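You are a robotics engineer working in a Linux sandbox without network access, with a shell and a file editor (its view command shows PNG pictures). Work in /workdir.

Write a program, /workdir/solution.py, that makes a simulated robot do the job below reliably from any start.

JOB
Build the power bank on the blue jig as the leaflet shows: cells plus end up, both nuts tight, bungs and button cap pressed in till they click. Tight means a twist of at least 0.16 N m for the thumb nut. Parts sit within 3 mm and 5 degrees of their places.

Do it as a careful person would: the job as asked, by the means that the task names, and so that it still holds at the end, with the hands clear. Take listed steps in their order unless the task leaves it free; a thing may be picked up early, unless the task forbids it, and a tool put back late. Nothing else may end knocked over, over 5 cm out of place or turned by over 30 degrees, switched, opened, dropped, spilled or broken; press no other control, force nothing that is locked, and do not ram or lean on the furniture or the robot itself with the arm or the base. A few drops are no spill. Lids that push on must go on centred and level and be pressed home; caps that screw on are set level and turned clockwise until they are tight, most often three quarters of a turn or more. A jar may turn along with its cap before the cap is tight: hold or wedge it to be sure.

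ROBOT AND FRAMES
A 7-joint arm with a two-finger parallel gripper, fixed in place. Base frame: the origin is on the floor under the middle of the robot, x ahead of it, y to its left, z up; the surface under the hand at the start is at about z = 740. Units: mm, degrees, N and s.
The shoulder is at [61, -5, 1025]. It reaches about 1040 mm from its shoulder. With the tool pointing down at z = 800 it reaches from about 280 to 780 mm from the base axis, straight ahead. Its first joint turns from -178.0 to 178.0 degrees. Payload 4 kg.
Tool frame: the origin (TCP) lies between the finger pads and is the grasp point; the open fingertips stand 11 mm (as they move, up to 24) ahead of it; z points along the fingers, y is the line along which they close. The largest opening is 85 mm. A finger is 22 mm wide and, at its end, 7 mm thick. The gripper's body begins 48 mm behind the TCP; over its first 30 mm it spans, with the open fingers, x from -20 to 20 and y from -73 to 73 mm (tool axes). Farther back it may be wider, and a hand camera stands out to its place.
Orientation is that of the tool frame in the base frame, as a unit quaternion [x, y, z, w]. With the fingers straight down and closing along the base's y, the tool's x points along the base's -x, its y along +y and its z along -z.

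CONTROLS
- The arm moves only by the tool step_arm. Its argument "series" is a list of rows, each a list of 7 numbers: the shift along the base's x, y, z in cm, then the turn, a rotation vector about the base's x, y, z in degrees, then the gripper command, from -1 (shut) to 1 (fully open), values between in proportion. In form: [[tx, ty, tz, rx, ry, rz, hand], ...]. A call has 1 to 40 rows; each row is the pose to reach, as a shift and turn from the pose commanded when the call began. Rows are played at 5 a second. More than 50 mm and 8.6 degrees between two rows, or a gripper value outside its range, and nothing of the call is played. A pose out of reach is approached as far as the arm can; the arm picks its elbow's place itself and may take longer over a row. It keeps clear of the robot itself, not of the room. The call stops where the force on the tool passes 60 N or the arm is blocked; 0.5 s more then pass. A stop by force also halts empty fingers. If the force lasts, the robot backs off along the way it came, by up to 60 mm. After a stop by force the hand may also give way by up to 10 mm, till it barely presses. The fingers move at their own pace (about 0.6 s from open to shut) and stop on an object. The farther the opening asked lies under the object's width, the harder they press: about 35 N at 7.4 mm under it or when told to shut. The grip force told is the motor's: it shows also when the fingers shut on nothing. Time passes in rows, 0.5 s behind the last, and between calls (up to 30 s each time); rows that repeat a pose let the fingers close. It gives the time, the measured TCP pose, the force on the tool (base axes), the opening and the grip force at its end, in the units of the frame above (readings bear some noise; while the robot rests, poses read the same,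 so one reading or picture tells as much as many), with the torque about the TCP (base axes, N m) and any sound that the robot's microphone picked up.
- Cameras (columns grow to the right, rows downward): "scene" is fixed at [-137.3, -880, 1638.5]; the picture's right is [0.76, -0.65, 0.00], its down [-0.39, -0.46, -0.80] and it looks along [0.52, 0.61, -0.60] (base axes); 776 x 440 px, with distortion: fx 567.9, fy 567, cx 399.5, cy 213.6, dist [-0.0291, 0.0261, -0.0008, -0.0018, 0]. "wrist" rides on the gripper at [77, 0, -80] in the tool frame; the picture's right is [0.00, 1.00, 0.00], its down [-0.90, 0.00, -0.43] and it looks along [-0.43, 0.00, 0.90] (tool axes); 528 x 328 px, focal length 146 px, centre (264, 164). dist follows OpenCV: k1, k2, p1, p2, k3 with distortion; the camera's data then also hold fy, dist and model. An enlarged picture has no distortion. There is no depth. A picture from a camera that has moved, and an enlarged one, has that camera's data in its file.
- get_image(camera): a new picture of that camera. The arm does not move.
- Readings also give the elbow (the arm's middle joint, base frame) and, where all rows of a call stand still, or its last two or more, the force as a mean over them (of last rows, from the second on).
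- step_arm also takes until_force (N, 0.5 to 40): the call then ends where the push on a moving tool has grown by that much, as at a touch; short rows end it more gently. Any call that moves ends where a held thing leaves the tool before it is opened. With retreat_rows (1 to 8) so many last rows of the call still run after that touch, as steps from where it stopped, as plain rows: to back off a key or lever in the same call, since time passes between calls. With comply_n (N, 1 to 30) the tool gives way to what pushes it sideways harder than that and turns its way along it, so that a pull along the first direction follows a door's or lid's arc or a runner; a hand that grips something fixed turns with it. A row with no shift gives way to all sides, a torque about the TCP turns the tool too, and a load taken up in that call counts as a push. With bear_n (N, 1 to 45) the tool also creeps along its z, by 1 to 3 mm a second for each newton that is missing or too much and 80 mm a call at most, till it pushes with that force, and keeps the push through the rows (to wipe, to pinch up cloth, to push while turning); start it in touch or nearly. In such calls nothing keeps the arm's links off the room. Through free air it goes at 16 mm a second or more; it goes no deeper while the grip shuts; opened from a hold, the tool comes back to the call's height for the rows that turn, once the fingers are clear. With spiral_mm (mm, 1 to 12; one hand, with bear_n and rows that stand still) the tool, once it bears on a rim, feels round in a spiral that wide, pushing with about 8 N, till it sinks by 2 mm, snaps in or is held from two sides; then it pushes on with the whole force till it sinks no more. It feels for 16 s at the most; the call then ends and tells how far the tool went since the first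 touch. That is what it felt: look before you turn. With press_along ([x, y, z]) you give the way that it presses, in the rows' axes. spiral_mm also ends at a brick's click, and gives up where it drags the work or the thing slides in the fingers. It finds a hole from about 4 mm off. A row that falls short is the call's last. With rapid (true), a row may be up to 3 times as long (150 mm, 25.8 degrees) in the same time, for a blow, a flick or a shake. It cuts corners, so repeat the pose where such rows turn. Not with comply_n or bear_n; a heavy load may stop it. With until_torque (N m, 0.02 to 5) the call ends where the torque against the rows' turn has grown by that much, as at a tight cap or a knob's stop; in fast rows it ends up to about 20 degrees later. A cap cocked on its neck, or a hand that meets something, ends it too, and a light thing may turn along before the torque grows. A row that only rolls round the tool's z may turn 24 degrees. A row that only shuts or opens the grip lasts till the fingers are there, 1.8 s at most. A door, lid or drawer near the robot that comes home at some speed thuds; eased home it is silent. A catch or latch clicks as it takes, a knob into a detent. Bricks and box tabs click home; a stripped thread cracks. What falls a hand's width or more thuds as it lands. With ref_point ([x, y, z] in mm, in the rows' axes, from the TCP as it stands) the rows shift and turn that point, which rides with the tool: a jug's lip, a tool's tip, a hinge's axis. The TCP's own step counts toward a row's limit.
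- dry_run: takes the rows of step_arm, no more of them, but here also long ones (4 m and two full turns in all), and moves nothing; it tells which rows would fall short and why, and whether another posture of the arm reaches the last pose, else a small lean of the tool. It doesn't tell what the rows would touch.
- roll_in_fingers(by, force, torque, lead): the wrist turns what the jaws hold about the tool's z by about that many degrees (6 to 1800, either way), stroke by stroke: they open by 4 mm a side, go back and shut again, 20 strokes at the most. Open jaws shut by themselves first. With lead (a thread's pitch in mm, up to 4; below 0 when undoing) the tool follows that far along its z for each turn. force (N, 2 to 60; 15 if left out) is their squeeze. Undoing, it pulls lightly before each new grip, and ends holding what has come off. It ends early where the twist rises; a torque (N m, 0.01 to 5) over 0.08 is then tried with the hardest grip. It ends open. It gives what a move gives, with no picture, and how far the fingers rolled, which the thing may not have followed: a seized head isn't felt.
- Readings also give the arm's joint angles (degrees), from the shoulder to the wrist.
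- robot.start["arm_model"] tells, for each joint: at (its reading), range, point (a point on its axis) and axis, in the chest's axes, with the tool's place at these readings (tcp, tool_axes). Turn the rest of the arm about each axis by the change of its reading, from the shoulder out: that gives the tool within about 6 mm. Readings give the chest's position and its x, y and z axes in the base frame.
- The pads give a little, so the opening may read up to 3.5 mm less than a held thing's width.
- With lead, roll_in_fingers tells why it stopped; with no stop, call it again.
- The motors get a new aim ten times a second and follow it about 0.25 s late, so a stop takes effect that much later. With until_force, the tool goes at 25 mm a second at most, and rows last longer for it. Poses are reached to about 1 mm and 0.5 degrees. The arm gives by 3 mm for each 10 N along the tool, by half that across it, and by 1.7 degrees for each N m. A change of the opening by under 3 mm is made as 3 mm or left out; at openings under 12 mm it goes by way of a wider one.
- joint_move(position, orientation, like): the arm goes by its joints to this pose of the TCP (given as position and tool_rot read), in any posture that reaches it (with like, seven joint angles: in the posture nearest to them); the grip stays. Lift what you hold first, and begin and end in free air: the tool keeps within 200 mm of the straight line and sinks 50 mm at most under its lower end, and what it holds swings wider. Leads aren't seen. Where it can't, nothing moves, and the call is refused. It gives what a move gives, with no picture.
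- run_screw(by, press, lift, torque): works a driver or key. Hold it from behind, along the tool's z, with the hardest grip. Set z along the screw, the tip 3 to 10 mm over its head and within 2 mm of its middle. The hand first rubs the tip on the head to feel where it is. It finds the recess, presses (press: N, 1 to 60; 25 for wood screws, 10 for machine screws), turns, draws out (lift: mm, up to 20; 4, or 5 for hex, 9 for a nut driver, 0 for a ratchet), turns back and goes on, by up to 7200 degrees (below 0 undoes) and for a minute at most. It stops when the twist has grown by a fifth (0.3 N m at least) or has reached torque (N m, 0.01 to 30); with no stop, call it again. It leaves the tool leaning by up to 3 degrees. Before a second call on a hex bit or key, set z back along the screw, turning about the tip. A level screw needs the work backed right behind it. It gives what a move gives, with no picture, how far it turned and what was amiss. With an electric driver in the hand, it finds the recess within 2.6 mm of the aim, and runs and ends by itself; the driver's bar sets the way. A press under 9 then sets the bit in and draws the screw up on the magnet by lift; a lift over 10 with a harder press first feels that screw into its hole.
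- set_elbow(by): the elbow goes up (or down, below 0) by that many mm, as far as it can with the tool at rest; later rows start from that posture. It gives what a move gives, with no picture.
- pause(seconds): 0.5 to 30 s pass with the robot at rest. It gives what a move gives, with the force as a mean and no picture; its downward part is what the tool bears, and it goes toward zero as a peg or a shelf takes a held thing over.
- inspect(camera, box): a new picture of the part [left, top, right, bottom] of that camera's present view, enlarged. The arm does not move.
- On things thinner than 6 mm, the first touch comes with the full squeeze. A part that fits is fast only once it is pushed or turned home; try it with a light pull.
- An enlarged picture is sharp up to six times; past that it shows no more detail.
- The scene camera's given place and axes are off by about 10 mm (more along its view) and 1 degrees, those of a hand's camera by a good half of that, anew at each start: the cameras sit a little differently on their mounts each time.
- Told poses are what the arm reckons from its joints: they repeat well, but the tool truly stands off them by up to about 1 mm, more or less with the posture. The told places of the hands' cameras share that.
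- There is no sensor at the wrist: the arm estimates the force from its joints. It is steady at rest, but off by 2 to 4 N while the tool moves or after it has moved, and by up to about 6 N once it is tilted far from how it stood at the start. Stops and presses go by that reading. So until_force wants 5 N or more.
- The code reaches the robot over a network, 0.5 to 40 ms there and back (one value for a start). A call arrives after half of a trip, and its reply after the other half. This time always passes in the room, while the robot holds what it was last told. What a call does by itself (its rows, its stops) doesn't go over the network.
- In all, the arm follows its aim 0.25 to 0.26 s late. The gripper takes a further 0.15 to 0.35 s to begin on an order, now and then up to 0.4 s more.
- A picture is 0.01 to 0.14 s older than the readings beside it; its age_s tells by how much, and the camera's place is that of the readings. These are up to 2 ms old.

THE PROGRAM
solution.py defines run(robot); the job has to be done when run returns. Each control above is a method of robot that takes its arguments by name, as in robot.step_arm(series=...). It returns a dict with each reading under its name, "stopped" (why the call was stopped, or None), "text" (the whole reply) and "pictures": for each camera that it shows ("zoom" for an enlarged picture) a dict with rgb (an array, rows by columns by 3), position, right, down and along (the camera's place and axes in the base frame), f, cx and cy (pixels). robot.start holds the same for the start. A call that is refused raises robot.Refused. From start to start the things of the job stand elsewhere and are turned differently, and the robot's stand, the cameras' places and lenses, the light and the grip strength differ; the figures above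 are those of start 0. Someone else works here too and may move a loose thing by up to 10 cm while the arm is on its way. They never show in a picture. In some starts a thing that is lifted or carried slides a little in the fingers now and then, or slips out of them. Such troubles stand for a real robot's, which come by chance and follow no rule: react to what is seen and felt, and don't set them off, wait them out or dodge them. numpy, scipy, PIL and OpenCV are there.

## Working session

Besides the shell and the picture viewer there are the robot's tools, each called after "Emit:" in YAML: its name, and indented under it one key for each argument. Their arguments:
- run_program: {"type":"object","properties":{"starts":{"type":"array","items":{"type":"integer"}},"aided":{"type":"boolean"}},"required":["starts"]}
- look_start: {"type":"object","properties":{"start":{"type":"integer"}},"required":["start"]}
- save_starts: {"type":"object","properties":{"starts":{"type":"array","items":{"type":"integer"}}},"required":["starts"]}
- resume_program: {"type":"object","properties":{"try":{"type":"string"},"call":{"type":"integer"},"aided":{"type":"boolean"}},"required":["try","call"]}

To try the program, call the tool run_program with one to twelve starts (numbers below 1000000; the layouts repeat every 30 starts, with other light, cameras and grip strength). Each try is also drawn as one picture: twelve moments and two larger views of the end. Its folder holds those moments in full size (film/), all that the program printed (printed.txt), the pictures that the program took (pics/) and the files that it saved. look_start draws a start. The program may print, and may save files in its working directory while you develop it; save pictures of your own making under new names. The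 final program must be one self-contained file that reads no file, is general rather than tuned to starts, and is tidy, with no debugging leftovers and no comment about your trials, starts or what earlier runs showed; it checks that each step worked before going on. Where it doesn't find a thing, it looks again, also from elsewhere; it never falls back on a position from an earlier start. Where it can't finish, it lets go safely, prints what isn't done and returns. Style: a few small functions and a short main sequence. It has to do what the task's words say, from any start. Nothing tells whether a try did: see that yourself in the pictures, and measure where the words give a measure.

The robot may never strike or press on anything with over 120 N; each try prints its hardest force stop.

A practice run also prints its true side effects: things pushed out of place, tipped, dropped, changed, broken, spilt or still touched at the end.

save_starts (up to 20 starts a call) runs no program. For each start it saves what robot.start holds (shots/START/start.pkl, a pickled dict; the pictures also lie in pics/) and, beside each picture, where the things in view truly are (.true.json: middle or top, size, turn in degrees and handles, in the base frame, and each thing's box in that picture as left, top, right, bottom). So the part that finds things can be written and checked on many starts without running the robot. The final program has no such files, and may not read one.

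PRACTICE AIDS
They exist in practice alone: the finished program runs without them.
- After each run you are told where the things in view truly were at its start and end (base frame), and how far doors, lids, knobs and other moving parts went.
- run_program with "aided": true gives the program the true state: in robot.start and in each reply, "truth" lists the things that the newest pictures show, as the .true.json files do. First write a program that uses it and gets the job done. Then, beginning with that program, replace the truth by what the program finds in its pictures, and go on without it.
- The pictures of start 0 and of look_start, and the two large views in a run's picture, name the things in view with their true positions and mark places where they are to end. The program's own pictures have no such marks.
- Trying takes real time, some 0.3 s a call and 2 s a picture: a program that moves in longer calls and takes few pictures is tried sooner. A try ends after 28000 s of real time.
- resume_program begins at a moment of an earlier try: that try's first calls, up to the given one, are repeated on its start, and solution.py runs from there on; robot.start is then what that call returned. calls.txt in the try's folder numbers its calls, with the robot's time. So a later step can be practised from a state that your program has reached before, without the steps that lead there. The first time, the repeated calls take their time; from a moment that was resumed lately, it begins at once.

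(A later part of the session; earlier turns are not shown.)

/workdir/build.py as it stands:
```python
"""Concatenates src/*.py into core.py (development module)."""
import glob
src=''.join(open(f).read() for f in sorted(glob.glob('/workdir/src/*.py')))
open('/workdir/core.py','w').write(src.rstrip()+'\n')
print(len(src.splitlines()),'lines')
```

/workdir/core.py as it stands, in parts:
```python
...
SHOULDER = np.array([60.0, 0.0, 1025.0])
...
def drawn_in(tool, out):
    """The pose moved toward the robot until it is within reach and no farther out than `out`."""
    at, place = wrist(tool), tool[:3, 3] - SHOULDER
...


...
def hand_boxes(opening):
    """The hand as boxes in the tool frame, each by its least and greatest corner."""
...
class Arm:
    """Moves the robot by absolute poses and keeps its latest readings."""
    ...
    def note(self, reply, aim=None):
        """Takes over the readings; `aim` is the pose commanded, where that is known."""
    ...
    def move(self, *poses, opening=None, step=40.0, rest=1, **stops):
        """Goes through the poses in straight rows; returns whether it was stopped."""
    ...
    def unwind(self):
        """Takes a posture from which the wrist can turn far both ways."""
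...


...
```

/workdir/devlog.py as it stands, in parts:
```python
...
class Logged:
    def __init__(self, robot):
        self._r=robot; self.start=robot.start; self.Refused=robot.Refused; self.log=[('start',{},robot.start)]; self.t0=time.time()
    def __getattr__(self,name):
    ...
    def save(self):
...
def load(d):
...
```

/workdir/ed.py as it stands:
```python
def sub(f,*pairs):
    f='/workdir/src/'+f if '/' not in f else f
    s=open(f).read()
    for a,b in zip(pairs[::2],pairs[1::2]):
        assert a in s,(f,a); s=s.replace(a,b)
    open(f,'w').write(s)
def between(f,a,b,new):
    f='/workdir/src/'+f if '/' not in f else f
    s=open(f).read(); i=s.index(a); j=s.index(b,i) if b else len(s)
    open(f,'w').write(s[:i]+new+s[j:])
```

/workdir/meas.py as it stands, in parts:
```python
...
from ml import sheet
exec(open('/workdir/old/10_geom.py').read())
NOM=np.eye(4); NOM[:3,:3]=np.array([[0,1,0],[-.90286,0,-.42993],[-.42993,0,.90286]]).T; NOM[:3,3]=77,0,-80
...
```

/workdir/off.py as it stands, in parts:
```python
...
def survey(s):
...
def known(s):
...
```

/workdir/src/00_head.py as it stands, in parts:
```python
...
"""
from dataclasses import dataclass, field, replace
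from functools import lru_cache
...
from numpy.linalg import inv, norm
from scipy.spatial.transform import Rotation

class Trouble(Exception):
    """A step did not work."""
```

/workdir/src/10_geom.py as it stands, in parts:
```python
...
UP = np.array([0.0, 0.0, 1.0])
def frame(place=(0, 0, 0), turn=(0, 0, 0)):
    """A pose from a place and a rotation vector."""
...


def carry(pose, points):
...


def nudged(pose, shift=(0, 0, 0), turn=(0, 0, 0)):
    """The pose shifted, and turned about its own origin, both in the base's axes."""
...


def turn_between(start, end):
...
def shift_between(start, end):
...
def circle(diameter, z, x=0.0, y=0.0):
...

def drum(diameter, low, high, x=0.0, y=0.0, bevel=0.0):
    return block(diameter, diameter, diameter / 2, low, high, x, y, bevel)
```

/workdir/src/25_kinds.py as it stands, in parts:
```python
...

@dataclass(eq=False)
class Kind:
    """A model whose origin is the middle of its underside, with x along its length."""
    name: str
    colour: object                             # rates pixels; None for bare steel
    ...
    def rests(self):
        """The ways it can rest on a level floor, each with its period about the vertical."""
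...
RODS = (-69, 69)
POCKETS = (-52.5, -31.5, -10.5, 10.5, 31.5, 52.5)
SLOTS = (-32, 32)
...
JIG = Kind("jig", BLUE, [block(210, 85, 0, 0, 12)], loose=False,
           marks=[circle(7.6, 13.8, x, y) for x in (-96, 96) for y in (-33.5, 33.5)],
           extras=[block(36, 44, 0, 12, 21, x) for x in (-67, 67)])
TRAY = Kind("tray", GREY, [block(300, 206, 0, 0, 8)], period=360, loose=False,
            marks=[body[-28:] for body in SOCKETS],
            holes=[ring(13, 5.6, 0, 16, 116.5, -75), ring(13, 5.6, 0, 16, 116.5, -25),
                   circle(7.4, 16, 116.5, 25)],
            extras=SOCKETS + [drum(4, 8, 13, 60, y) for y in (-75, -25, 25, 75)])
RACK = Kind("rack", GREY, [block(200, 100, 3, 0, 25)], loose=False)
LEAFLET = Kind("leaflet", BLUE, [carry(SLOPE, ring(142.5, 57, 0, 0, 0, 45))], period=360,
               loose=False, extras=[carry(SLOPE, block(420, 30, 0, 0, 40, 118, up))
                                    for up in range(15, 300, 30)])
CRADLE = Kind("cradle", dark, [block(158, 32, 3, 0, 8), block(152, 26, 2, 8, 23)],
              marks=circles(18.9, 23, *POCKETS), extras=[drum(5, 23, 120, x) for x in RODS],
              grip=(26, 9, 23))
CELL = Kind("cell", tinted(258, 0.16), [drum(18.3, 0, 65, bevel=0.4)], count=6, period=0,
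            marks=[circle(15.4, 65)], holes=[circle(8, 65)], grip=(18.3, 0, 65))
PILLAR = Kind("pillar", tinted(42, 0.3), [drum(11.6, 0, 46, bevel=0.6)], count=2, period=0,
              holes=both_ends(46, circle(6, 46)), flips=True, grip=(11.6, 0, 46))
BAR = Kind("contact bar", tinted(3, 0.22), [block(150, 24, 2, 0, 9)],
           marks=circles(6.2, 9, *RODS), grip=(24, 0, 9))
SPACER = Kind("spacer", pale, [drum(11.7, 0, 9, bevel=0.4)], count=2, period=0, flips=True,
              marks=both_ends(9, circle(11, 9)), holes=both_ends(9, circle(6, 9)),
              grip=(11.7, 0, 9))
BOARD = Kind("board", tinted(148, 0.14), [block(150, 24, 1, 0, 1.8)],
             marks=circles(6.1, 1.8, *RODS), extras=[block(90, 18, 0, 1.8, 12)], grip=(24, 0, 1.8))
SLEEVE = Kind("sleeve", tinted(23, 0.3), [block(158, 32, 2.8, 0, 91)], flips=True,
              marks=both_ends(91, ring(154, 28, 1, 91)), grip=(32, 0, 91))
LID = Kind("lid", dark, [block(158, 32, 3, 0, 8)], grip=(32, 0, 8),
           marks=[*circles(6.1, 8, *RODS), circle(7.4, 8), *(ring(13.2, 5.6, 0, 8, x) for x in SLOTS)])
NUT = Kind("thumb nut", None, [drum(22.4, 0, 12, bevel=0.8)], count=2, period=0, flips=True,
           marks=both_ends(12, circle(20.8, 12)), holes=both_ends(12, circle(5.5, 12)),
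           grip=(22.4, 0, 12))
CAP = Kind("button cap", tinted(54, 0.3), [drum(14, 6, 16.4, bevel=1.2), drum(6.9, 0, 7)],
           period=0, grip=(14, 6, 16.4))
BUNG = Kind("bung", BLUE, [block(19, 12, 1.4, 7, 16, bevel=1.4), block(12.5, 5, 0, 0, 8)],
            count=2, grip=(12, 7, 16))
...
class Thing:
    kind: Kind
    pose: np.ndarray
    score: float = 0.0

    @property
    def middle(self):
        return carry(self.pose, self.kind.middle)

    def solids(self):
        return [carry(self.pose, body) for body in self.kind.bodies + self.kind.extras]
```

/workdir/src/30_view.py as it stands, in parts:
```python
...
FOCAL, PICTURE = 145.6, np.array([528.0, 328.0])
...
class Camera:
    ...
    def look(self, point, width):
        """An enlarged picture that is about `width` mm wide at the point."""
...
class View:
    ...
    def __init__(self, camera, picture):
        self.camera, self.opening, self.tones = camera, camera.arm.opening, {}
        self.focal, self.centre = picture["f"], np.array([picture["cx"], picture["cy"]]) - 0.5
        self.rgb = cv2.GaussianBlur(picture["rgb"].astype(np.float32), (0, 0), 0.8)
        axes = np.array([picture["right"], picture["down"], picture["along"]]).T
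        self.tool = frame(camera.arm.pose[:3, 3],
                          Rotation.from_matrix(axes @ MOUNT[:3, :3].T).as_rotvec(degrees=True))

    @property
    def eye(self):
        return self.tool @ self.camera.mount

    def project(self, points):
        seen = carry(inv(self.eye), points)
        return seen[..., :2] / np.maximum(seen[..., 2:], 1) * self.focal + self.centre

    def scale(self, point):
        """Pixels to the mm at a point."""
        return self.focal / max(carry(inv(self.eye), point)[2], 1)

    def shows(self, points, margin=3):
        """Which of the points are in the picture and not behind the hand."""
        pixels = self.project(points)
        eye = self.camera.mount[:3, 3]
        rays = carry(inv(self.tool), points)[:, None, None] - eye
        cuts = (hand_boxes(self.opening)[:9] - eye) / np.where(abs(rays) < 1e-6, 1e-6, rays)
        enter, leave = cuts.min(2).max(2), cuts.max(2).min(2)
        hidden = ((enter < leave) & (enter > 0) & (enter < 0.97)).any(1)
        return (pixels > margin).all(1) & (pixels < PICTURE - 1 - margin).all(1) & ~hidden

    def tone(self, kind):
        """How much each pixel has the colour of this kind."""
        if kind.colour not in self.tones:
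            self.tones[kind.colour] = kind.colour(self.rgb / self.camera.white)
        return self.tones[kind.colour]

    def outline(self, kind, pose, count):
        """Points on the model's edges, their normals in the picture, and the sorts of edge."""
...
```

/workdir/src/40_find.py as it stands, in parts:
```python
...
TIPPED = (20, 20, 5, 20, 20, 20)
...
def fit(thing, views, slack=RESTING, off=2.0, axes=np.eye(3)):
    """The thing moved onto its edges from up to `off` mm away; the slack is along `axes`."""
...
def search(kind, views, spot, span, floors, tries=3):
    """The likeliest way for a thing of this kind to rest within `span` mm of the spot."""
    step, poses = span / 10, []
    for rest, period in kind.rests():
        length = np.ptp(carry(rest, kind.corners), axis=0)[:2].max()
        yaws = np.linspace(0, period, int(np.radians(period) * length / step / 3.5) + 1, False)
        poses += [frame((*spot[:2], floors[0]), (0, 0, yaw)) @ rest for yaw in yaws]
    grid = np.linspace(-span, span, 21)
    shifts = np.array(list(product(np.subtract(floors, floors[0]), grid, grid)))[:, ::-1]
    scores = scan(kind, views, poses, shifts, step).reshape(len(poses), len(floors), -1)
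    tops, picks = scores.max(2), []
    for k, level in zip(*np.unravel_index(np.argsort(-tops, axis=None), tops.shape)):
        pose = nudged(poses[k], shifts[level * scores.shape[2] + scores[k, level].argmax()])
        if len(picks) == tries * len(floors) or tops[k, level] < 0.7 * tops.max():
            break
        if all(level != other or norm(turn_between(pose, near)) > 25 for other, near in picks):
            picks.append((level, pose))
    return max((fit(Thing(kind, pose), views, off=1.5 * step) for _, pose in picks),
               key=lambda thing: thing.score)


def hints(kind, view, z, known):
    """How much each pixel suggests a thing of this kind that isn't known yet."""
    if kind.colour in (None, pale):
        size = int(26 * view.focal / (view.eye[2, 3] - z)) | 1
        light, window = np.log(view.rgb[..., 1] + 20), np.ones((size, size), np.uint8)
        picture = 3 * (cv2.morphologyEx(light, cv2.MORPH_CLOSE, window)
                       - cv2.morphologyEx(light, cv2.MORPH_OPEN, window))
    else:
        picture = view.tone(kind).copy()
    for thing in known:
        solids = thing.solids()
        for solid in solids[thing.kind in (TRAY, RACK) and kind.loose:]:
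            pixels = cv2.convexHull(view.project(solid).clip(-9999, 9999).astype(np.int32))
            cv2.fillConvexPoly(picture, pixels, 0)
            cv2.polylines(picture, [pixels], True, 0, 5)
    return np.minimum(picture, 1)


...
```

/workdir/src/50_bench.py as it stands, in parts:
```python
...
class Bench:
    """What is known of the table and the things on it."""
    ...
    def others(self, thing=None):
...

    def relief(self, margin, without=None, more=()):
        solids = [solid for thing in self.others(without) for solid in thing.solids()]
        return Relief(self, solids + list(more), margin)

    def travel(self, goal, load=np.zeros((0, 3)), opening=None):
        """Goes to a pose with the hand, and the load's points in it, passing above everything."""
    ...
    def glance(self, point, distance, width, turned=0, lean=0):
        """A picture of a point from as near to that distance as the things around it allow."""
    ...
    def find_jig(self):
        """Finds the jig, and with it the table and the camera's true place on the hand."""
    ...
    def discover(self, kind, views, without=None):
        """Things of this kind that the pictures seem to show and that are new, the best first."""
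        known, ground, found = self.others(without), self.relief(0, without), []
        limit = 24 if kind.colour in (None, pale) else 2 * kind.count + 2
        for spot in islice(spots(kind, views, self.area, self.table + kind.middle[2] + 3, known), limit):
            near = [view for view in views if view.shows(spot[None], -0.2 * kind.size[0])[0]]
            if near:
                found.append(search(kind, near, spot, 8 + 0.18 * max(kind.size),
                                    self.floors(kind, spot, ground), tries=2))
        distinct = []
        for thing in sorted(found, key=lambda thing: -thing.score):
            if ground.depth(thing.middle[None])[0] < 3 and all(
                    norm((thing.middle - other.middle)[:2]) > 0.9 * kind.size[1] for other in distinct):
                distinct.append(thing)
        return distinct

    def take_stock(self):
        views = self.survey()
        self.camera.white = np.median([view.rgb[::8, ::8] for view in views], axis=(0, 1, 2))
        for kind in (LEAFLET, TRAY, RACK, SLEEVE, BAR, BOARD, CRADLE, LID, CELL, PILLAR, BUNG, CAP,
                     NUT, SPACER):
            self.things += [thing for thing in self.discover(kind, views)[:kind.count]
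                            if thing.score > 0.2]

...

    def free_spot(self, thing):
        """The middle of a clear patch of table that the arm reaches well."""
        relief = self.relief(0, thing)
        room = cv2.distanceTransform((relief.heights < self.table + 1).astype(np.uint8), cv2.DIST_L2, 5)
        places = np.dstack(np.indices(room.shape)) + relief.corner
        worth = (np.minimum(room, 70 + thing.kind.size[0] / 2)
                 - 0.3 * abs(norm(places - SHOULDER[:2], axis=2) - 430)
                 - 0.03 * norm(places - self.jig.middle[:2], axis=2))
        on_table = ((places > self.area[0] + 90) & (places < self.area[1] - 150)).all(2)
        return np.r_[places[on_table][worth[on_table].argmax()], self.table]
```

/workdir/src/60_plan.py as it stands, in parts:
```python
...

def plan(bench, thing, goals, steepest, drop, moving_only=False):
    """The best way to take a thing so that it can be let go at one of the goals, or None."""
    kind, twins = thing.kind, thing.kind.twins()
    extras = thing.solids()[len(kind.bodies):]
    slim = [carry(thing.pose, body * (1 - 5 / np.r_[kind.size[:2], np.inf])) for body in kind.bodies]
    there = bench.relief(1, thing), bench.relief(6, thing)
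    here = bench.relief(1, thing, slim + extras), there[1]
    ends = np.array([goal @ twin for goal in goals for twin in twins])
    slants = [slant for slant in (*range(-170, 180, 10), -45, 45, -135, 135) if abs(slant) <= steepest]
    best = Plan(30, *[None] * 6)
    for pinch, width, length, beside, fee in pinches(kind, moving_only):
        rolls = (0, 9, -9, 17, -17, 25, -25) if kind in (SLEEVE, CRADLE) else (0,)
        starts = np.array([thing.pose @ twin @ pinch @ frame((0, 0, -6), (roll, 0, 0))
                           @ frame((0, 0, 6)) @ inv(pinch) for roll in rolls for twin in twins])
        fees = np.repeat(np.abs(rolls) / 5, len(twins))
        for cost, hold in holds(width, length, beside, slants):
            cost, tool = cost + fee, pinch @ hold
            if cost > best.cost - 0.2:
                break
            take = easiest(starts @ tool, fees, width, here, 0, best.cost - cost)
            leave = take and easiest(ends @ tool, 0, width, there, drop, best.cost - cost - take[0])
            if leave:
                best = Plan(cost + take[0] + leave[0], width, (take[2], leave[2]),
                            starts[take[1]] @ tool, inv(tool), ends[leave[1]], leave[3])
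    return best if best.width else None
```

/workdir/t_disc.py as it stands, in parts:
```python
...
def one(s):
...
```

View /workdir/start0/pics/000_scene.png

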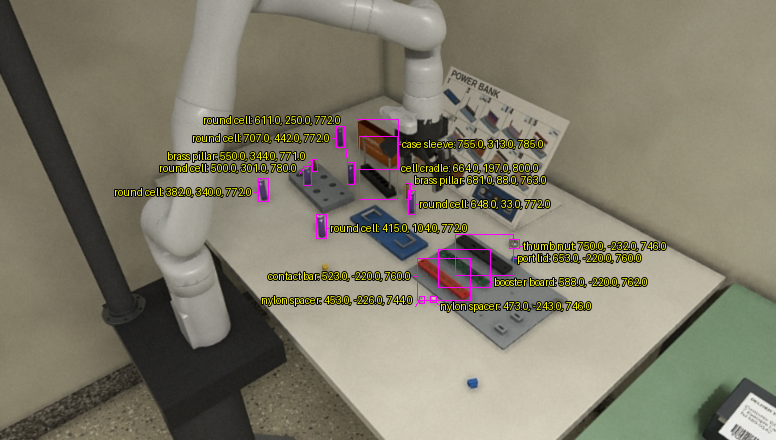

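```bash
cd /workdir && cat > /tmp/e.py <<'EOF'
from ed import *
sub('00_head.py',"from dataclasses import dataclass, field, replace","from copy import copy\nfrom dataclasses import dataclass, field",
    "from scipy.spatial.transform","from scipy.spatial import ConvexHull\nfrom scipy.spatial.transform")
sub('10_geom.py','''def drum(diameter''','''def faces(solid):
    """The planes that bound a convex body."""
    return np.unique(ConvexHull(solid).equations.round(5), axis=0)


def drum(diameter''')
sub('30_view.py','''        self.camera, self.opening, self.tones = camera, camera.arm.opening, {}''','''        self.camera, self.tones = camera, {}''',
'''.as_rotvec(degrees=True))

    @property
    def eye''','''.as_rotvec(degrees=True))
        self.screens = [faces(carry(self.tool, list(product(*box.T))))
                        for box in hand_boxes(camera.arm.opening)[:9]]

    def behind(self, things):
        """The same view, aware that these things hide what is behind them."""
        view = copy(self)
        view.screens = self.screens + [faces(solid) for thing in things for solid in thing.solids()]
        return view

    @property
    def eye''')
between('30_view.py','    def shows(','    def tone(','''    def shows(self, points, margin=3):
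        """Which of the points are in the picture and not hidden."""
        pixels, eye = self.project(points), self.eye[:3, 3]
        seen = (pixels > margin).all(1) & (pixels < PICTURE - 1 - margin).all(1)
        for planes in self.screens:
            slope = (points - eye) @ planes[:, :3].T + 1e-9
            cut = (0.2 - planes[:, :3] @ eye - planes[:, 3]) / slope
            enter, leave = np.where(slope < 0, cut, 0).max(1), np.where(slope > 0, cut, 1).min(1)
            seen &= enter > np.minimum(leave, 0.99)
        return seen

''')
sub('40_find.py','''        for solid in solids[thing.kind in (TRAY, RACK) and kind.loose:]:''',
'''        bearer = thing.kind is TRAY and kind.loose or thing.kind is RACK and kind in (CELL, PILLAR)
        for solid in thing.solids()[bearer:]:''','''        solids = thing.solids()
        bearer''','''        bearer''',
'''        poses += [frame((*spot[:2], floors[0]), (0, 0, yaw)) @ rest for yaw in yaws]''',
'''        poses += [frame((*spot[:2], floors[0]), (0, 0, yaw)) @ rest for yaw in yaws
                  if kind is not LEAFLET or abs(yaw - 90) < 40]''')
sub('50_bench.py','limit = 24 if','limit = 50 if')
sub('25_kinds.py','''    score: float = 0.0

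''','''    score: float = 0.0
    seated: bool = False

''','''

@dataclass(eq=False)
class Thing''','''ROD = Kind("rod", None, [drum(5, 104, 120)], period=0)
BOTH_RODS = Kind("rods", None, [drum(5, 104, 120, x) for x in RODS])


@dataclass(eq=False)
class Thing''')
between('50_bench.py','    def take_stock','    def free_spot','''    def take_stock(self, lean=0):
        """Surveys the table anew for everything that isn't built in yet."""
        views = self.survey(lean)
        self.camera.white = np.median([view.rgb[::8, ::8] for view in views], axis=(0, 1, 2))
        self.things = [thing for thing in self.things if thing.seated or not thing.kind.loose]
        for kind in (LEAFLET, TRAY, RACK, SLEEVE, BAR, BOARD, CRADLE, LID, CELL, PILLAR, BUNG, CAP,
                     NUT, SPACER):
            wanted = kind.count - sum(thing.kind is kind for thing in self.things)
            if wanted:
                self.things += [thing for thing in self.discover(kind, views)[:wanted]
                                if thing.score > 0.2]
        say("stock", *[desc(thing) for thing in self.things])  # DBG

    def near(self, thing):
        """The other parts close enough to hide some of this one."""
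        return [other for other in self.others(thing)
                if other.kind.loose and norm(other.middle - thing.middle) < 200]

    def refit(self, thing, slack, off, axes=np.eye(3), hiders=None):
        """A thing as a new picture from the hand's present pose shows it."""
        view = self.camera.look(thing.middle, 25 + 2 * off + 1.5 * max(thing.kind.size))
        view = view.behind(self.near(thing) if hiders is None else hiders)
        seen = fit(thing, [view], slack, off, axes)
        show(view, thing, seen)  # DBG
        return seen

    def examine(self, thing):
        """Looks at a thing from two sides and measures how it rests; the score tells if it does."""
        kind, size = thing.kind, max(thing.kind.size)
        views = [self.glance(thing.middle, 170 + 0.4 * size, 70 + 1.3 * size, turned, 20)
                 .behind(self.near(thing)) for turned in (-50, 50)]
        floors = self.floors(kind, thing.middle, self.relief(0, thing))
        best = search(kind, views, thing.middle, 7 + 0.05 * size, floors, tries=4)
        tipped = fit(fit(best, views, TIPPED, 3), views, TIPPED, 2)
        say("examine", desc(thing), desc(best), desc(tipped))  # DBG
        [show(view, best, tipped) for view in views]  # DBG
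        return tipped if tipped.score > best.score + 0.04 else best

    def look_around(self, thing):
        """Seeks a thing that isn't where it was; returns whether something like it turned up."""
        views = [self.glance(thing.middle, 340, 480, turned, 12) for turned in (-60, 60)]
        found = self.discover(thing.kind, views, thing)
        say("around", *[desc(other) for other in found[:3]])  # DBG
        if found:
            thing.pose = found[0].pose
        return bool(found)

    def locate(self, kind):
        """A loose thing of this kind, freshly measured."""
        for lean in (15, -15, 0, None):
            loose = [thing for thing in self.things if thing.kind is kind and not thing.seated]
            for thing in sorted(loose, key=lambda thing: norm(thing.middle - SHOULDER)):
                seen = self.examine(thing)
                if seen.score < 0.35 and self.look_around(thing):
                    seen = self.examine(thing)
                if seen.score >= 0.35:
                    thing.pose, thing.score = seen.pose, seen.score
                    return thing
            if lean is not None:
                self.take_stock(lean)
        raise Trouble(f"no {kind.name} was found")

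''')
EOF
python /tmp/e.py
cat > src/05_dbg.py <<'EOF'
from devlog import say, show, desc  # DBG
EOF
cat >> devlog.py <<'EOF'
CURRENT=[None]; SHOWN=[]
def say(*a):
    n=len(CURRENT[0].log)-1 if CURRENT[0] else 0
    s=f'[{n}] '+' '.join(str(np.round(x,2).tolist()) if isinstance(x,(np.ndarray,float,list,tuple)) else str(x) for x in a)
    if CURRENT[0]: open('trace.txt','a').write(s+'\n')
    else: print(s)
def desc(t):
    m=t.middle; P=t.pose
    return f"{t.kind.name.split()[-1]}({m[0]:.1f},{m[1]:.1f},{m[2]:.1f} y{np.degrees(np.arctan2(P[1,0],P[0,0])):.1f} t{np.degrees(np.arccos(np.clip(P[2,2],-1,1))):.1f} s{t.score:.2f})"
def show(view,*things):
    """Draws the things (first green, last magenta) on the view."""
    import cv2
    if not CURRENT[0]: return
    im=np.clip(view.rgb,0,255).astype(np.uint8)
    for t,col in zip(things,[(0,255,0),(255,0,255)][-len(things):]):
        P=view.outline(t.kind,t.pose,110)[0]@t.pose[:3,:3].T+t.pose[:3,3]
        for p in view.project(P[view.shows(P)]): cv2.circle(im,tuple((p*16).astype(int)),10,col,-1,cv2.LINE_AA,4)
    n=len(CURRENT[0].log)-1; SHOWN.append(n); k=SHOWN.count(n)
    cv2.imwrite(f'v{n:04d}_{k}.jpg',im[...,::-1])
EOF
sed -i 's/self._r=robot; self.start/CURRENT[0]=self; self._r=robot; self.start/' devlog.py
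cat > src/70_work.py <<'EOF'
# ---------------------------------------------------------------- handling parts

@dataclass
class Seat:
    """Where parts of a kind go; heights are those of their underside above the cradle's."""
    kind: Kind
    places: tuple      # along the cradle
    level: float       # when it is home
    mouth: float       # when it starts to go in
    guide: Kind        # what the camera aims it by
    steepest: int = 50  # how far the fingers may slant to it
    drop: float = 0.5  # how far it may slide home by itself


SEATS = (Seat(CRADLE, (0,), 0, 9, JIG),
         Seat(CELL, POCKETS, 4, 23, CRADLE, drop=8),
         Seat(PILLAR, RODS, 23, 120, ROD, drop=25),
         Seat(BAR, (0,), 69, 120, BOTH_RODS),
         Seat(SPACER, RODS, 78, 120, ROD, drop=25),
         Seat(BOARD, (0,), 87, 120, BOTH_RODS),
         Seat(SLEEVE, (0,), 8, 120, BOTH_RODS),
         Seat(LID, (0,), 99, 120, BOTH_RODS),
         Seat(NUT, RODS, 107, 120, ROD, steepest=0),
         Seat(CAP, (0,), 101, 107, LID, steepest=0),
         Seat(BUNG, SLOTS, 100, 107, LID, steepest=0))


def lower(arm, tool, *heights, force=6):
    """Lowers the tool by feel through these heights above a pose, slowly near each of them;
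    returns the height at which it ended."""
    path = [height + near for height in heights for near in np.arange(2, -2.1, -1)]
    path = [height for height in path if heights[-1] <= height < arm.aim[2, 3] - tool[2, 3]]
    arm.move(*(nudged(tool, UP * height) for height in sorted(set(path), reverse=True)),
             step=4, until_force=force)
    say("lower", heights, "end", shift_between(tool, arm.pose), arm.reply["stopped"], arm.reply["wrist_force"], arm.reply["wrist_torque"], arm.opening)  # DBG
    return arm.pose[2, 3] - tool[2, 3]


def measure_held(bench, thing, plan, slip):
    """Updates where the thing sits in the fingers, in which it may have slid by `slip` mm."""
    arm = bench.arm
    thing.pose = arm.pose @ plan.held
    seen = bench.refit(thing, (slip, 0.3, slip, 0.5, 2 * slip, 0.5), 1 + slip, arm.pose[:3, :3])
    say("held", slip, "score", seen.score, "shift", (seen.middle - thing.middle) @ arm.pose[:3, :3], "turn", turn_between(thing.pose, seen.pose) @ arm.pose[:3, :3], arm.opening)  # DBG
    if seen.score > 0.2:
        thing.pose, plan.held = seen.pose, inv(arm.pose) @ seen.pose


def take(bench, thing, plan):
    """Picks a thing up, after a last look from just above it."""
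    arm = bench.arm
    say("plan", plan.cost, plan.width, plan.play, "drop", plan.drop, "tool z", plan.grasp[:3, 2], (plan.goal @ inv(plan.held))[:3, 2], "held", plan.held[:3, 3])  # DBG
    bench.travel(drawn_in(nudged(plan.grasp, 30 * UP), np.inf), opening=plan.width + plan.play[0])
    seen = bench.refit(thing, (3, 3, 0.3, 0.3, 0.3, 3), 3)
    say("hover", desc(seen), seen.middle - thing.middle)  # DBG
    if seen.score < 0.4 * thing.score or norm(seen.middle - thing.middle) > 4:
        raise Trouble(f"the {thing.kind.name} has moved")
    grasp = seen.pose @ inv(thing.pose) @ plan.grasp
    arm.move(nudged(grasp, 22 * UP))
    if lower(arm, grasp, 0, force=8) > 1.5:
        raise Trouble(f"the fingers met something by the {thing.kind.name}")
    arm.move(opening=plan.width - 8, rest=3)
    say("grip", arm.opening, arm.reply["grip_force"], arm.reply["wrist_force"])  # DBG
    if not -4 < arm.opening - plan.width < 1.5:
        raise Trouble(f"the {thing.kind.name} was not gripped")
    measure_held(bench, thing, plan, 0.7)
    arm.move(nudged(arm.aim, 22 * UP), step=6, rest=0)


def bring(bench, thing, plan, goal):
    """Carries the held thing to a pose and measures it in the fingers there."""
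    bench.travel(goal @ inv(plan.held), carry(plan.held, np.vstack(Thing(thing.kind, np.eye(4)).solids())))
    measure_held(bench, thing, plan, 3)


def let_go(bench, thing, plan):
    arm = bench.arm
    thing.pose = arm.pose @ plan.held
    arm.move(opening=plan.width + plan.play[1], rest=3)
    arm.move(nudged(arm.aim, 30 * UP), step=8)


def set_down(bench, thing, plan):
    """Stands the held thing on the table."""
    bring(bench, thing, plan, nudged(plan.goal, 12 * UP))
    tool = plan.goal @ inv(plan.held)
    bench.arm.move(nudged(tool, 5 * UP))
    height = lower(bench.arm, tool, 1, -3)
    bench.arm.move(nudged(tool, UP * (height + 0.3)))
    let_go(bench, thing, plan)


def turn_over(bench, thing):
    """Moves a thing to a clear spot, upright if it can, else on its side."""
    spot = bench.free_spot(thing)
    for rest, _ in islice(thing.kind.rests(), 4):
        goals = [frame(spot, (0, 0, yaw)) @ rest for yaw in range(0, 360, 30)]
        way = rest[2, 2] > -0.5 and plan_grip(bench, thing, goals, 180, 0.5, moving_only=True)
        if way:
            take(bench, thing, way)
            return set_down(bench, thing, way)
    raise Trouble(f"there is no way to grip the {thing.kind.name}")


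def aim(bench, thing, plan, seat):
    """Brings the part over its seat and corrects the goal by a look at what it goes onto."""
    arm, over = bench.arm, UP * (seat.mouth - seat.level + 8)
    aside = plan.goal[:3, 1] * 30 * (seat.guide is BOTH_RODS)
    bring(bench, thing, plan, nudged(plan.goal, over + aside))
    if seat.guide in (ROD, BOTH_RODS):
        guide = Thing(seat.guide, nudged(plan.goal, -UP * seat.level))
        hiders = [thing]
    else:
        guide = next(other for other in bench.things if other.kind is seat.guide)
        hiders = None
    seen = bench.refit(guide, (1.5, 1.5, 0.3, 0.1, 0.1, 0.5), 2, hiders=hiders)
    say("guide", desc(seen), seen.middle - guide.middle, turn_between(guide.pose, seen.pose))  # DBG
    if seen.score > 0.15:
        plan.goal = nudged(plan.goal, carry(seen.pose @ inv(guide.pose), plan.goal[:3, 3] + over) - plan.goal[:3, 3] - over,
                           UP * turn_between(guide.pose, seen.pose) * bool(thing.kind.period))
    arm.move(nudged(plan.goal, over - 3 * UP) @ inv(plan.held), step=10, rest=2)


def insert(bench, thing, plan, seat):
    """Lowers the held part into its seat, feeling for the way in where it meets a rim."""
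    arm, depth = bench.arm, seat.mouth - seat.level
    tool = plan.goal @ inv(plan.held)
    end = plan.drop if plan.drop > 0.5 else -2
    height = lower(arm, tool, depth, end)
    for _ in range(3):
        if height < max(end, 0) + 1.5:
            return
        arm.move(rest=10, bear_n=8, spiral_mm=3, press_along=[0, 0, -1])
        say("spiral", shift_between(tool, arm.pose), arm.reply["text"][:400])  # DBG
        tool = nudged(tool, shift_between(tool, arm.pose) * (1, 1, 0))
        height = lower(arm, tool, end)
    raise Trouble(f"the {thing.kind.name} did not go in")


def screw_on(bench, thing, plan, seat):
    arm = bench.arm
    tool = plan.goal @ inv(plan.held)
    lower(arm, tool, seat.mouth - seat.level, 0)
    for _ in range(8):
        arm.note(arm.robot.roll_in_fingers(by=1800, force=15, torque=0.25, lead=0.8))
        say("roll", shift_between(tool, arm.pose), arm.reply["text"][:900])  # DBG
        if arm.reply["stopped"]:
            break


def press_in(bench, thing, plan, seat):
    arm = bench.arm
    tool = plan.goal @ inv(plan.held)
    lower(arm, tool, seat.mouth - seat.level, -3)
    arm.move(rest=10, bear_n=35, spiral_mm=2, press_along=[0, 0, -1])
    say("press", shift_between(tool, arm.pose), arm.reply["text"][:900])  # DBG


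def install(bench, seat, goal):
    """Fetches a part and builds it in at the goal."""
    for _ in range(6):
        thing = bench.locate(seat.kind)
        plan = plan_grip(bench, thing, [goal], seat.steepest, seat.drop)
        if not plan:
            turn_over(bench, thing)
            continue
        take(bench, thing, plan)
        aim(bench, thing, plan, seat)
        {NUT: screw_on, CAP: press_in, BUNG: press_in}.get(seat.kind, insert)(bench, thing, plan, seat)
        let_go(bench, thing, plan)
        thing.pose, thing.seated = goal, True
        seen = bench.refit(thing, (1, 1, 4, 1, 1, 1), 3)
        say("seated", desc(seen), seen.middle - thing.middle)  # DBG
        return thing
    raise Trouble(f"the {seat.kind.name} is not in")


def build(bench, seats):
    base = bench.jig.pose @ frame((0, 0, 12))
    for seat in seats:
        for x in seat.places:
            say("=====", seat.kind.name, x)  # DBG
            thing = install(bench, seat, base @ frame((x, 0, seat.level)))
            if seat.kind is CRADLE:
                views = [bench.glance(thing.middle, 220, 260, turned, 25) for turned in (-60, 0, 60)]
                base = thing.pose = fit(thing, views, (2, 2, 0.5, 0.1, 0.1, 1)).pose
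                say("cradle", desc(thing), inv(bench.jig.pose) @ base[:, 3])  # DBG
            checkpoint(bench, seat, x)  # DBG


def run(robot):
    arm = Arm(robot)
    bench = Bench(arm)
    try:
        arm.unwind()
        bench.find_jig()
        bench.take_stock()
        build(bench, SEATS)
    except (Trouble, robot.Refused) as trouble:
        print("Not done:", trouble)
    arm.move(drawn_in(nudged(arm.aim, 100 * UP), np.inf))
EOF
sed -i 's/^def plan(bench/def plan_grip(bench/' src/60_plan.py
sed -i 's/say, show, desc/say, show, desc, checkpoint/' src/05_dbg.py
cat >> devlog.py <<'EOF'
def checkpoint(bench,seat,x):
    if not CURRENT[0]: return
    n=len(CURRENT[0].log)-1
    try: D=pickle.load(open('checkpoints.pkl','rb'))
    except Exception: D={}
    D[n]=dict(things=[(t.kind.name,t.pose,t.score,t.seated) for t in bench.things],mount=bench.camera.mount,white=bench.camera.white,table=bench.table,area=bench.area,asked=bench.arm.asked,done=(seat.kind.name if seat else None,x))
    pickle.dump(D,open('checkpoints.pkl','wb')); say('checkpoint',n)
EOF
python build.py && python t_disc.py 0 2 3 7 && cat > /tmp/tp.py <<'EOF'
from off import *
import time
for s in (0,2,3,7):
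    b,vs=known(s); base=b.jig.pose@C.frame((0,0,12))
    for seat in C.SEATS:
        for x in seat.places:
            L=[t for t in b.things if t.kind is seat.kind and not t.seated]
            if not L: print('none',seat.kind.name); continue
            t=min(L,key=lambda t:C.norm(t.middle-C.SHOULDER)); g=base@C.frame((x,0,seat.level)); t0=time.time()
            p=C.plan_grip(b,t,[g],seat.steepest,seat.drop)
            print(s,desc(t),'->',p and f"c{p.cost:.1f} w{p.width} {p.play} d{p.drop:.1f} z{p.grasp[:3,2].round(1)} {(p.goal@C.inv(p.held))[:3,2].round(1)} h{p.held[:3,3].round(0)}",f'{time.time()-t0:.1f}s')
            t.pose=g; t.seated=True
EOF
PYTHONPATH=. python /tmp/tp.py
```

```text
1166 lines
0: leaf 56/17 tray 47/12 rack 65/15 slee 63/26 bar 77/25 boar 71/22 crad 79/34 lid 50/16 cell 56/0 pill 66/20 bung 47/0 cap 42/0 nut 62/37 spac 39/33[ERR3] 27s
2: leaf 50/13 tray 49/15 rack 55/7 slee 51/25 bar 66/25 boar 57/26 crad 58/22 lid 55/20 cell 54/0 pill 44/22 bung 62/0 cap 51/0 nut 39/33 spac 36/22 29s
3: leaf 34/19 tray 46/17 rack 52/17 slee 50/27 bar 69/28 boar 58/27 crad 59/28 lid 56/25 cell 57/0MISSING[ERR125] pill 66/19 bung 51/0 cap 48/0 nut 51/49 spac 53/27 30s
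7: leaf 19/16 tray 59/14 rack 59/20 slee 60/24 bar 67/17 boar 61/24 crad 78/33 lid 57/21 cell 61/0 pill 62/22 bung 61/0 cap 33/0 nut 62/37 spac 43/26 26sTraceback (most recent call last):
  File "/tmp/tp.py", line 1, in <module>
    from off import *
  File "/workdir/off.py", line 2, in <module>
    import glob,types,numpy as np,cv2
ModuleNotFoundError: No module named 'cv2'
```

```bash
cd /workdir && cp /tmp/tp.py t_plan.py && python t_plan.py
```

```text
0 cradle(664.0,196.8,753.0) yaw82.2 tilt0 s0.79 -> c0.8 w26 (11, 11) d0.0 z[-0. -0. -1.] [ 0. -0. -1.] h[ 2. -0. 33.] 0.1s
0 cell(415.0,103.6,772.9) yaw0.5 tilt0 s0.69 -> c0.3 w18.3 (11, 11) d0.0 z[-0.  0. -1.] [-0. -0. -1.] h[ 0. -0. 73.] 0.0s
0 cell(382.7,339.6,772.4) yaw-0.8 tilt0 s0.68 -> c0.3 w18.3 (11, 11) d0.0 z[ 0. -0. -1.] [-0.  0. -1.] h[ 0. -0. 73.] 0.0s
0 cell(500.3,300.2,780.4) yaw-0.6 tilt0 s0.64 -> c0.3 w18.3 (11, 11) d0.0 z[-0. -0. -1.] [-0. -0. -1.] h[ 0. -0. 73.] 0.0s
0 cell(648.6,32.9,772.5) yaw2.7 tilt0 s0.56 -> c0.3 w18.3 (11, 11) d0.0 z[ 0. -0. -1.] [ 0. -0. -1.] h[ 0. -0. 73.] 0.0s
0 cell(611.1,250.0,772.8) yaw0.6 tilt0 s0.64 -> c0.3 w18.3 (11, 11) d0.0 z[ 0.  0. -1.] [ 0. -0. -1.] h[ 0. -0. 73.] 0.0s
0 cell(707.5,441.4,772.3) yaw2.5 tilt0 s0.63 -> c2.6 w18.3 (11, 11) d0.0 z[ 0.3  0.2 -0.9] [ 0.   0.3 -0.9] h[-22.  -0.  69.] 0.1s
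0 pillar(550.7,344.8,763.0) yaw1.4 tilt0 s0.66 -> c1.2 w11.6 (11, 11) d0.0 z[ 0.  0. -1.] [-0.  0. -1.] h[-4. -0. 54.] 0.2s
0 pillar(680.8,88.0,763.2) yaw14.7 tilt0 s0.69 -> c1.2 w11.6 (11, 11) d0.0 z[-0. -0. -1.] [ 0. -0. -1.] h[-4. -0. 54.] 0.1s
0 ct bar(522.9,-220.6,760.4) yaw89.8 tilt0 s0.77 -> c0.6 w24 (11, 11) d0.0 z[-0.  0. -1.] [ 0. -0. -1.] h[ 0. -0. 19.] 0.1s
0 spacer(453.2,-226.3,744.3) yaw0.3 tilt0 s0.54 -> c2.1 w11.7 (11, 11) d0.0 z[ 0. -0. -1.] [-0. -0. -1.] h[ 0. -0. 26.] 0.2s
0 spacer(470.2,-244.3,745.9) yaw6.4 tilt90 s0.39 -> None 0.4s
0 board(588.2,-220.6,756.5) yaw90.0 tilt0 s0.71 -> c0.4 w24 (11, 11) d0.0 z[ 0. -0. -1.] [ 0. -0. -1.] h[ 0. -0. 21.] 0.1s
0 sleeve(755.3,313.0,784.8) yaw89.7 tilt0 s0.63 -> c5.8 w32 (11, 11) d0.0 z[ 0.   0.6 -0.8] [ 0.   0.6 -0.8] h[-58.  -0.  82.] 0.6s
0 lid(653.1,-220.6,760.5) yaw90.0 tilt0 s0.50 -> c1.5 w32 (11, 11) d0.0 z[ 0.  0. -1.] [ 0. -0. -1.] h[ 0. -0. 25.] 0.1s
0 mb nut(750.6,-232.3,746.1) yaw2.0 tilt0 s0.62 -> None 0.0s
0 mb nut(661.8,-432.7,753.8) yaw-6.3 tilt0 s0.64 -> None 0.0s
0 on cap(348.9,-7.6,748.4) yaw0.1 tilt0 s0.42 -> c3.2 w14 (11, 11) d0.0 z[-0.  0. -1.] [-0. -0. -1.] h[ 0. -0. 31.] 0.1s
0 bung(380.8,-454.6,745.8) yaw152.6 tilt90 s0.69 -> None 0.0s
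0 bung(704.8,-276.5,747.1) yaw121.7 tilt90 s0.47 -> None 0.0s
2 cradle(566.3,561.7,751.6) yaw156.2 tilt0 s0.58 -> c10.6 w26 (11, 11) d0.0 z[ 0.2  0.4 -0.9] [ 0. -0. -1.] h[ 0. -0. 44.] 1.3s
2 cell(328.3,186.0,773.6) yaw-2.8 tilt0 s0.54 -> c0.7 w18.3 (11, 11) d0.0 z[ 0.  0. -1.] [ 0. -0. -1.] h[ 0. -0. 73.] 0.0s
2 cell(410.5,441.8,772.4) yaw5.7 tilt0 s0.59 -> c0.3 w18.3 (11, 11) d0.0 z[-0.  0. -1.] [ 0. -0. -1.] h[ 0. -0. 73.] 0.0s
2 cell(511.1,379.3,780.8) yaw-3.1 tilt0 s0.56 -> c0.3 w18.3 (11, 11) d0.0 z[-0.  0. -1.] [ 0. -0. -1.] h[ 0. -0. 73.] 0.0s
2 cell(561.1,379.3,781.0) yaw0.8 tilt0 s0.57 -> c0.3 w18.3 (11, 11) d0.0 z[-0.  0. -1.] [ 0. -0. -1.] h[ 0. -0. 73.] 0.0s
2 cell(561.3,429.0,781.3) yaw-0.7 tilt0 s0.57 -> c0.3 w18.3 (11, 11) d0.0 z[ 0. -0. -1.] [ 0. -0. -1.] h[ 0. -0. 73.] 0.0s
2 cell(741.4,183.2,773.2) yaw0.2 tilt0 s0.57 -> c1.2 w18.3 (11, 11) d0.0 z[ 0.2  0.  -1. ] [ 0.   0.2 -1. ] h[-11.  -0.  72.] 0.0s
2 pillar(663.8,50.3,763.5) yaw1.7 tilt0 s0.44 -> c1.2 w11.6 (11, 11) d0.0 z[ 0. -0. -1.] [ 0. -0. -1.] h[ 4. -0. 54.] 0.1s
2 pillar(774.0,509.5,763.4) yaw12.3 tilt0 s0.68 -> c7.5 w11.6 (11, 11) d3.0 z[ 0.6  0.3 -0.8] [ 0.2 -0.6 -0.8] h[-30.  -0.  53.] 0.8s
2 ct bar(521.9,-119.1,760.3) yaw89.9 tilt0 s0.66 -> c0.6 w24 (11, 11) d0.0 z[-0.  0. -1.] [ 0. -0. -1.] h[ 0. -0. 19.] 0.1s
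2 spacer(470.7,-275.5,745.6) yaw98.4 tilt90 s0.36 -> c9.2 w11.7 (11, 11) d2.9 z[ 0.8  0.1 -0.6] [ 0.   0.6 -0.8] h[-2. -0. 27.] 0.4s
2 spacer(749.4,-351.4,745.4) yaw-0.4 tilt0 s0.57 -> c4.9 w11.7 (11, 11) d0.7 z[ 0.3 -0.2 -0.9] [ 0.2  0.3 -0.9] h[-7. -0. 26.] 0.4s
2 board(587.5,-119.7,757.3) yaw89.9 tilt0 s0.57 -> c0.4 w24 (11, 11) d0.0 z[ 0.  0. -1.] [ 0. -0. -1.] h[ 0. -0. 21.] 0.1s
2 sleeve(697.8,390.3,785.7) yaw80.6 tilt0 s0.51 -> c3.2 w32 (11, 11) d0.0 z[ 0.1  0.5 -0.9] [ 0.   0.5 -0.9] h[-45.  -0.  89.] 0.2s
2 lid(652.2,-120.1,761.4) yaw89.9 tilt0 s0.55 -> c1.5 w32 (11, 11) d0.0 z[ 0. -0. -1.] [ 0. -0. -1.] h[ 0. -0. 25.] 0.1s
2 mb nut(439.3,-17.6,748.5) yaw-4.9 tilt0 s0.61 -> c2.0 w22.4 (11, 11) d0.0 z[-0. -0. -1.] [-0. -0. -1.] h[ 0. -0. 25.] 0.1s
2 mb nut(704.3,-306.2,760.3) yaw44.3 tilt90 s0.39 -> None 0.0s
2 on cap(366.5,-119.1,749.1) yaw-2.8 tilt0 s0.51 -> c2.7 w14 (11, 11) d0.0 z[-0. -0. -1.] [ 0. -0. -1.] h[ 0. -0. 31.] 0.1s
2 bung(562.2,-389.2,747.0) yaw-135.9 tilt90 s0.67 -> None 0.0s
2 bung(646.5,-382.1,747.4) yaw-0.4 tilt90 s0.62 -> None 0.0s
3 cradle(667.2,332.0,752.6) yaw89.2 tilt0 s0.59 -> c1.8 w26 (11, 11) d0.0 z[-0.  0. -1.] [ 0.  0. -1.] h[-19.  -0.  33.] 0.1s
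3 cell(412.7,243.6,773.8) yaw-2.9 tilt0 s0.64 -> c0.3 w18.3 (11, 11) d0.0 z[-0.  0. -1.] [ 0.  0. -1.] h[ 0. -0. 73.] 0.0s
3 cell(427.2,396.6,774.9) yaw-9.6 tilt0 s0.62 -> c0.3 w18.3 (11, 11) d0.0 z[ 0.  0. -1.] [ 0.  0. -1.] h[ 0. -0. 73.] 0.0s
3 cell(470.0,430.9,775.1) yaw4.4 tilt0 s0.57 -> c0.3 w18.3 (11, 11) d0.0 z[-0.  0. -1.] [ 0.  0. -1.] h[ 0. -0. 73.] 0.0s
3 cell(638.8,182.3,774.5) yaw-0.4 tilt0 s0.64 -> c0.3 w18.3 (11, 11) d0.0 z[-0. -0. -1.] [ 0.  0. -1.] h[ 0. -0. 73.] 0.0s
3 cell(569.7,360.0,780.6) yaw-1.6 tilt0 s0.72 -> c0.3 w18.3 (11, 11) d0.0 z[ 0.  0. -1.] [ 0.  0. -1.] h[ 0. -0. 73.] 0.0s
none cell
3 pillar(421.8,43.8,764.8) yaw-2.6 tilt1 s0.66 -> c1.4 w11.6 (11, 11) d0.0 z[ 0. -0. -1.] [-0. -0. -1.] h[-4. -0. 54.] 0.2s
3 pillar(437.7,157.2,765.3) yaw6.5 tilt0 s0.78 -> c0.4 w11.6 (11, 11) d0.0 z[ 0. -0. -1.] [ 0. -0. -1.] h[ 0. -0. 54.] 0.0s
3 ct bar(523.0,-120.5,760.9) yaw90.0 tilt0 s0.69 -> c0.6 w24 (11, 11) d0.0 z[-0.  0. -1.] [ 0.  0. -1.] h[ 0. -0. 19.] 0.1s
3 spacer(420.6,-304.6,747.0) yaw1.5 tilt0 s0.53 -> c1.6 w11.7 (11, 11) d1.2 z[-0. -0. -1.] [ 0. -0. -1.] h[ 0. -0. 24.] 0.2s
3 spacer(433.9,-343.3,747.2) yaw2.3 tilt0 s0.55 -> c1.6 w11.7 (11, 11) d1.2 z[-0. -0. -1.] [ 0. -0. -1.] h[ 0. -0. 24.] 0.2s
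3 board(588.6,-120.6,757.9) yaw89.9 tilt0 s0.58 -> c0.4 w24 (11, 11) d0.0 z[ 0.  0. -1.] [ 0.  0. -1.] h[ 0. -0. 21.] 0.1s
3 sleeve(699.8,477.8,787.9) yaw7.7 tilt1 s0.50 -> c9.7 w32 (11, 11) d0.0 z[ 0.7 -0.  -0.8] [-0.   0.6 -0.8] h[-64.  -0.  90.] 1.3s
3 lid(653.3,-121.0,763.2) yaw90.0 tilt0 s0.56 -> c1.5 w32 (11, 11) d0.0 z[ 0. -0. -1.] [ 0.  0. -1.] h[ 0. -0. 25.] 0.1s
3 mb nut(313.4,325.2,745.9) yaw4.0 tilt0 s0.52 -> c1.6 w22.4 (11, 11) d0.0 z[ 0. -0. -1.] [ 0. -0. -1.] h[ 0. -0. 25.] 0.0s
3 mb nut(616.2,-362.7,747.1) yaw-0.1 tilt0 s0.51 -> c1.5 w22.4 (11, 11) d0.0 z[-0. -0. -1.] [ 0. -0. -1.] h[ 0. -0. 25.] 0.0s
3 on cap(433.4,-243.0,749.2) yaw-2.9 tilt0 s0.48 -> c1.6 w14 (11, 11) d0.0 z[-0.  0. -1.] [ 0. -0. -1.] h[ 0. -0. 31.] 0.1s
3 bung(633.3,6.8,748.1) yaw27.7 tilt90 s0.54 -> None 0.0s
3 bung(668.1,-288.2,755.7) yaw-125.5 tilt90 s0.51 -> None 0.0s
7 cradle(681.6,269.4,754.1) yaw11.6 tilt0 s0.78 -> c3.1 w26 (11, 11) d0.0 z[-0. -0. -1.] [ 0. -0. -1.] h[-19.  -0.  33.] 0.2s
7 cell(350.1,264.6,773.3) yaw-1.6 tilt0 s0.69 -> c0.3 w18.3 (11, 11) d0.0 z[ 0.  0. -1.] [ 0. -0. -1.] h[ 0. -0. 73.] 0.0s
7 cell(469.1,218.4,773.6) yaw-8.5 tilt0 s0.61 -> c0.4 w18.3 (11, 11) d0.0 z[-0.  0. -1.] [ 0. -0. -1.] h[ 0. -0. 73.] 0.0s
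7 cell(346.3,394.8,773.2) yaw5.9 tilt0 s0.65 -> c0.3 w18.3 (11, 11) d0.0 z[ 0. -0. -1.] [ 0. -0. -1.] h[ 0. -0. 73.] 0.0s
7 cell(715.0,82.5,772.4) yaw-2.2 tilt0 s0.69 -> c0.3 w18.3 (11, 11) d0.0 z[ 0.  0. -1.] [ 0. -0. -1.] h[ 0. -0. 73.] 0.0s
7 cell(631.7,350.7,772.5) yaw-2.7 tilt0 s0.72 -> c0.8 w18.3 (11, 11) d0.0 z[-0. -0. -1.] [ 0. -0. -1.] h[ 0. -0. 73.] 0.0s
7 cell(623.0,437.3,773.7) yaw4.8 tilt0 s0.67 -> c1.2 w18.3 (11, 11) d0.0 z[ 0.1  0.1 -1. ] [ 0.   0.2 -1. ] h[-11.  -0.  72.] 0.0s
7 pillar(376.8,326.5,763.0) yaw0.9 tilt0 s0.62 -> c1.2 w11.6 (11, 11) d0.0 z[-0.  0. -1.] [ 0. -0. -1.] h[ 4. -0. 54.] 0.1s
7 pillar(666.5,20.9,764.0) yaw6.2 tilt0 s0.69 -> c1.2 w11.6 (11, 11) d0.0 z[ 0.  0. -1.] [ 0. -0. -1.] h[-4. -0. 54.] 0.1s
7 ct bar(431.3,-149.9,762.5) yaw103.7 tilt0 s0.67 -> c0.6 w24 (11, 11) d0.0 z[-0.  0. -1.] [ 0. -0. -1.] h[ 0. -0. 22.] 0.1s
7 spacer(364.0,-83.1,747.0) yaw105.0 tilt90 s0.43 -> c9.2 w11.7 (11, 11) d4.2 z[-0.7 -0.2 -0.7] [ 0.   0.7 -0.7] h[ 2. -0. 26.] 0.3s
7 spacer(696.6,-9.0,745.9) yaw-0.5 tilt0 s0.66 -> c1.6 w11.7 (11, 11) d1.2 z[-0. -0. -1.] [ 0. -0. -1.] h[ 0. -0. 24.] 0.1s
7 board(494.0,-134.6,757.4) yaw103.7 tilt0 s0.61 -> c0.4 w24 (11, 11) d0.0 z[ 0.  0. -1.] [ 0. -0. -1.] h[ 0. -0. 21.] 0.1s
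7 sleeve(722.7,410.5,785.6) yaw74.0 tilt0 s0.60 -> c3.4 w32 (11, 11) d0.0 z[ 0.1  0.5 -0.9] [ 0.   0.5 -0.9] h[-45.  -0.  89.] 0.2s
7 lid(557.5,-119.4,761.0) yaw103.6 tilt0 s0.57 -> c1.4 w32 (11, 11) d0.0 z[ 0.  0. -1.] [ 0. -0. -1.] h[ 0. -0. 25.] 0.1s
7 mb nut(689.3,-187.0,747.0) yaw2.5 tilt0 s0.65 -> c1.4 w22.4 (11, 11) d0.0 z[ 0.  0. -1.] [-0. -0. -1.] h[ 0. -0. 25.] 0.0s
7 mb nut(845.7,-264.7,746.1) yaw-1.0 tilt0 s0.62 -> None 0.0s
7 on cap(451.4,-242.6,757.5) yaw2.7 tilt0 s0.33 -> c1.6 w14 (11, 11) d0.0 z[-0.  0. -1.] [ 0. -0. -1.] h[ 0. -0. 31.] 0.1s
7 bung(617.0,-204.2,754.0) yaw33.6 tilt90 s0.66 -> None 0.0s
7 bung(606.2,-281.4,755.3) yaw45.6 tilt90 s0.61 -> None 0.0s
```

```bash
cd /workdir && cat > solution.py <<'EOF'
import sys,os,time,pickle,traceback
sys.path.insert(0,'/workdir')
import devlog, core, cv2
cv2.setNumThreads(1)
def run(robot):
    r=devlog.Logged(robot)
    try:
        if robot.start['time_s']<1: core.run(r)
        else:
            import resume; resume.run(r)
    except Exception: traceback.print_exc(file=sys.stdout)
    finally: r.save()
EOF
cat > resume.py <<'EOF'
"""Continues from a checkpoint named in /workdir/resume.txt: '<run dir> <call>'."""
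import pickle, core as C, devlog
KINDS={k.name:k for k in vars(C).values() if isinstance(k,C.Kind)}
def restore(robot):
    d,n=open('/workdir/resume.txt').read().split()[:2]
    S=pickle.load(open(f'/workdir/runs/{d}/checkpoints.pkl','rb'))[int(n)]
    arm=C.Arm(robot); b=C.Bench(arm); arm.asked=S['asked']
    b.things=[C.Thing(KINDS[k],p,s,z) for k,p,s,z in S['things']]; b.jig=b.things[0]
    b.table,b.area,b.camera.mount,b.camera.white=S['table'],S['area'],S['mount'],S['white']
    return b
def run(robot):
    b=restore(robot)
    try: C.build(b)
    except (C.Trouble,robot.Refused) as t: print('Not done:',t)
    b.arm.move(C.drawn_in(C.nudged(b.arm.aim,100*C.UP),1e9))
EOF
cat > /tmp/e.py <<'EOF'
from ed import *
between('70_work.py','def build(','def run(','''def build(bench):
    for seat in SEATS:
        for x in seat.places[len(bench.built(seat.kind)):]:
            say("=====", seat.kind.name, x)  # DBG
            base = bench.built(CRADLE)[0].pose if bench.built(CRADLE) else bench.jig.pose @ frame((0, 0, 12))
            thing = install(bench, seat, base @ frame((x, 0, seat.level)))
            if seat.kind is CRADLE:
                views = [bench.glance(thing.middle, 220, 260, turned, 25) for turned in (-60, 0, 60)]
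                thing.pose = fit(thing, views, (2, 2, 0.5, 0.1, 0.1, 1)).pose
                say("cradle", desc(thing), inv(bench.jig.pose) @ thing.pose[:, 3])  # DBG
            checkpoint(bench, seat, x)  # DBG


''')
sub('70_work.py','build(bench, SEATS)','checkpoint(bench, None, 0)  # DBG\n        build(bench)')
sub('50_bench.py','''    def relief(self''','''    def built(self, kind):
        return [thing for thing in self.things if thing.kind is kind and thing.seated]

    def relief(self''')
EOF
python /tmp/e.py; python build.py
```

```text
1170 lines
```

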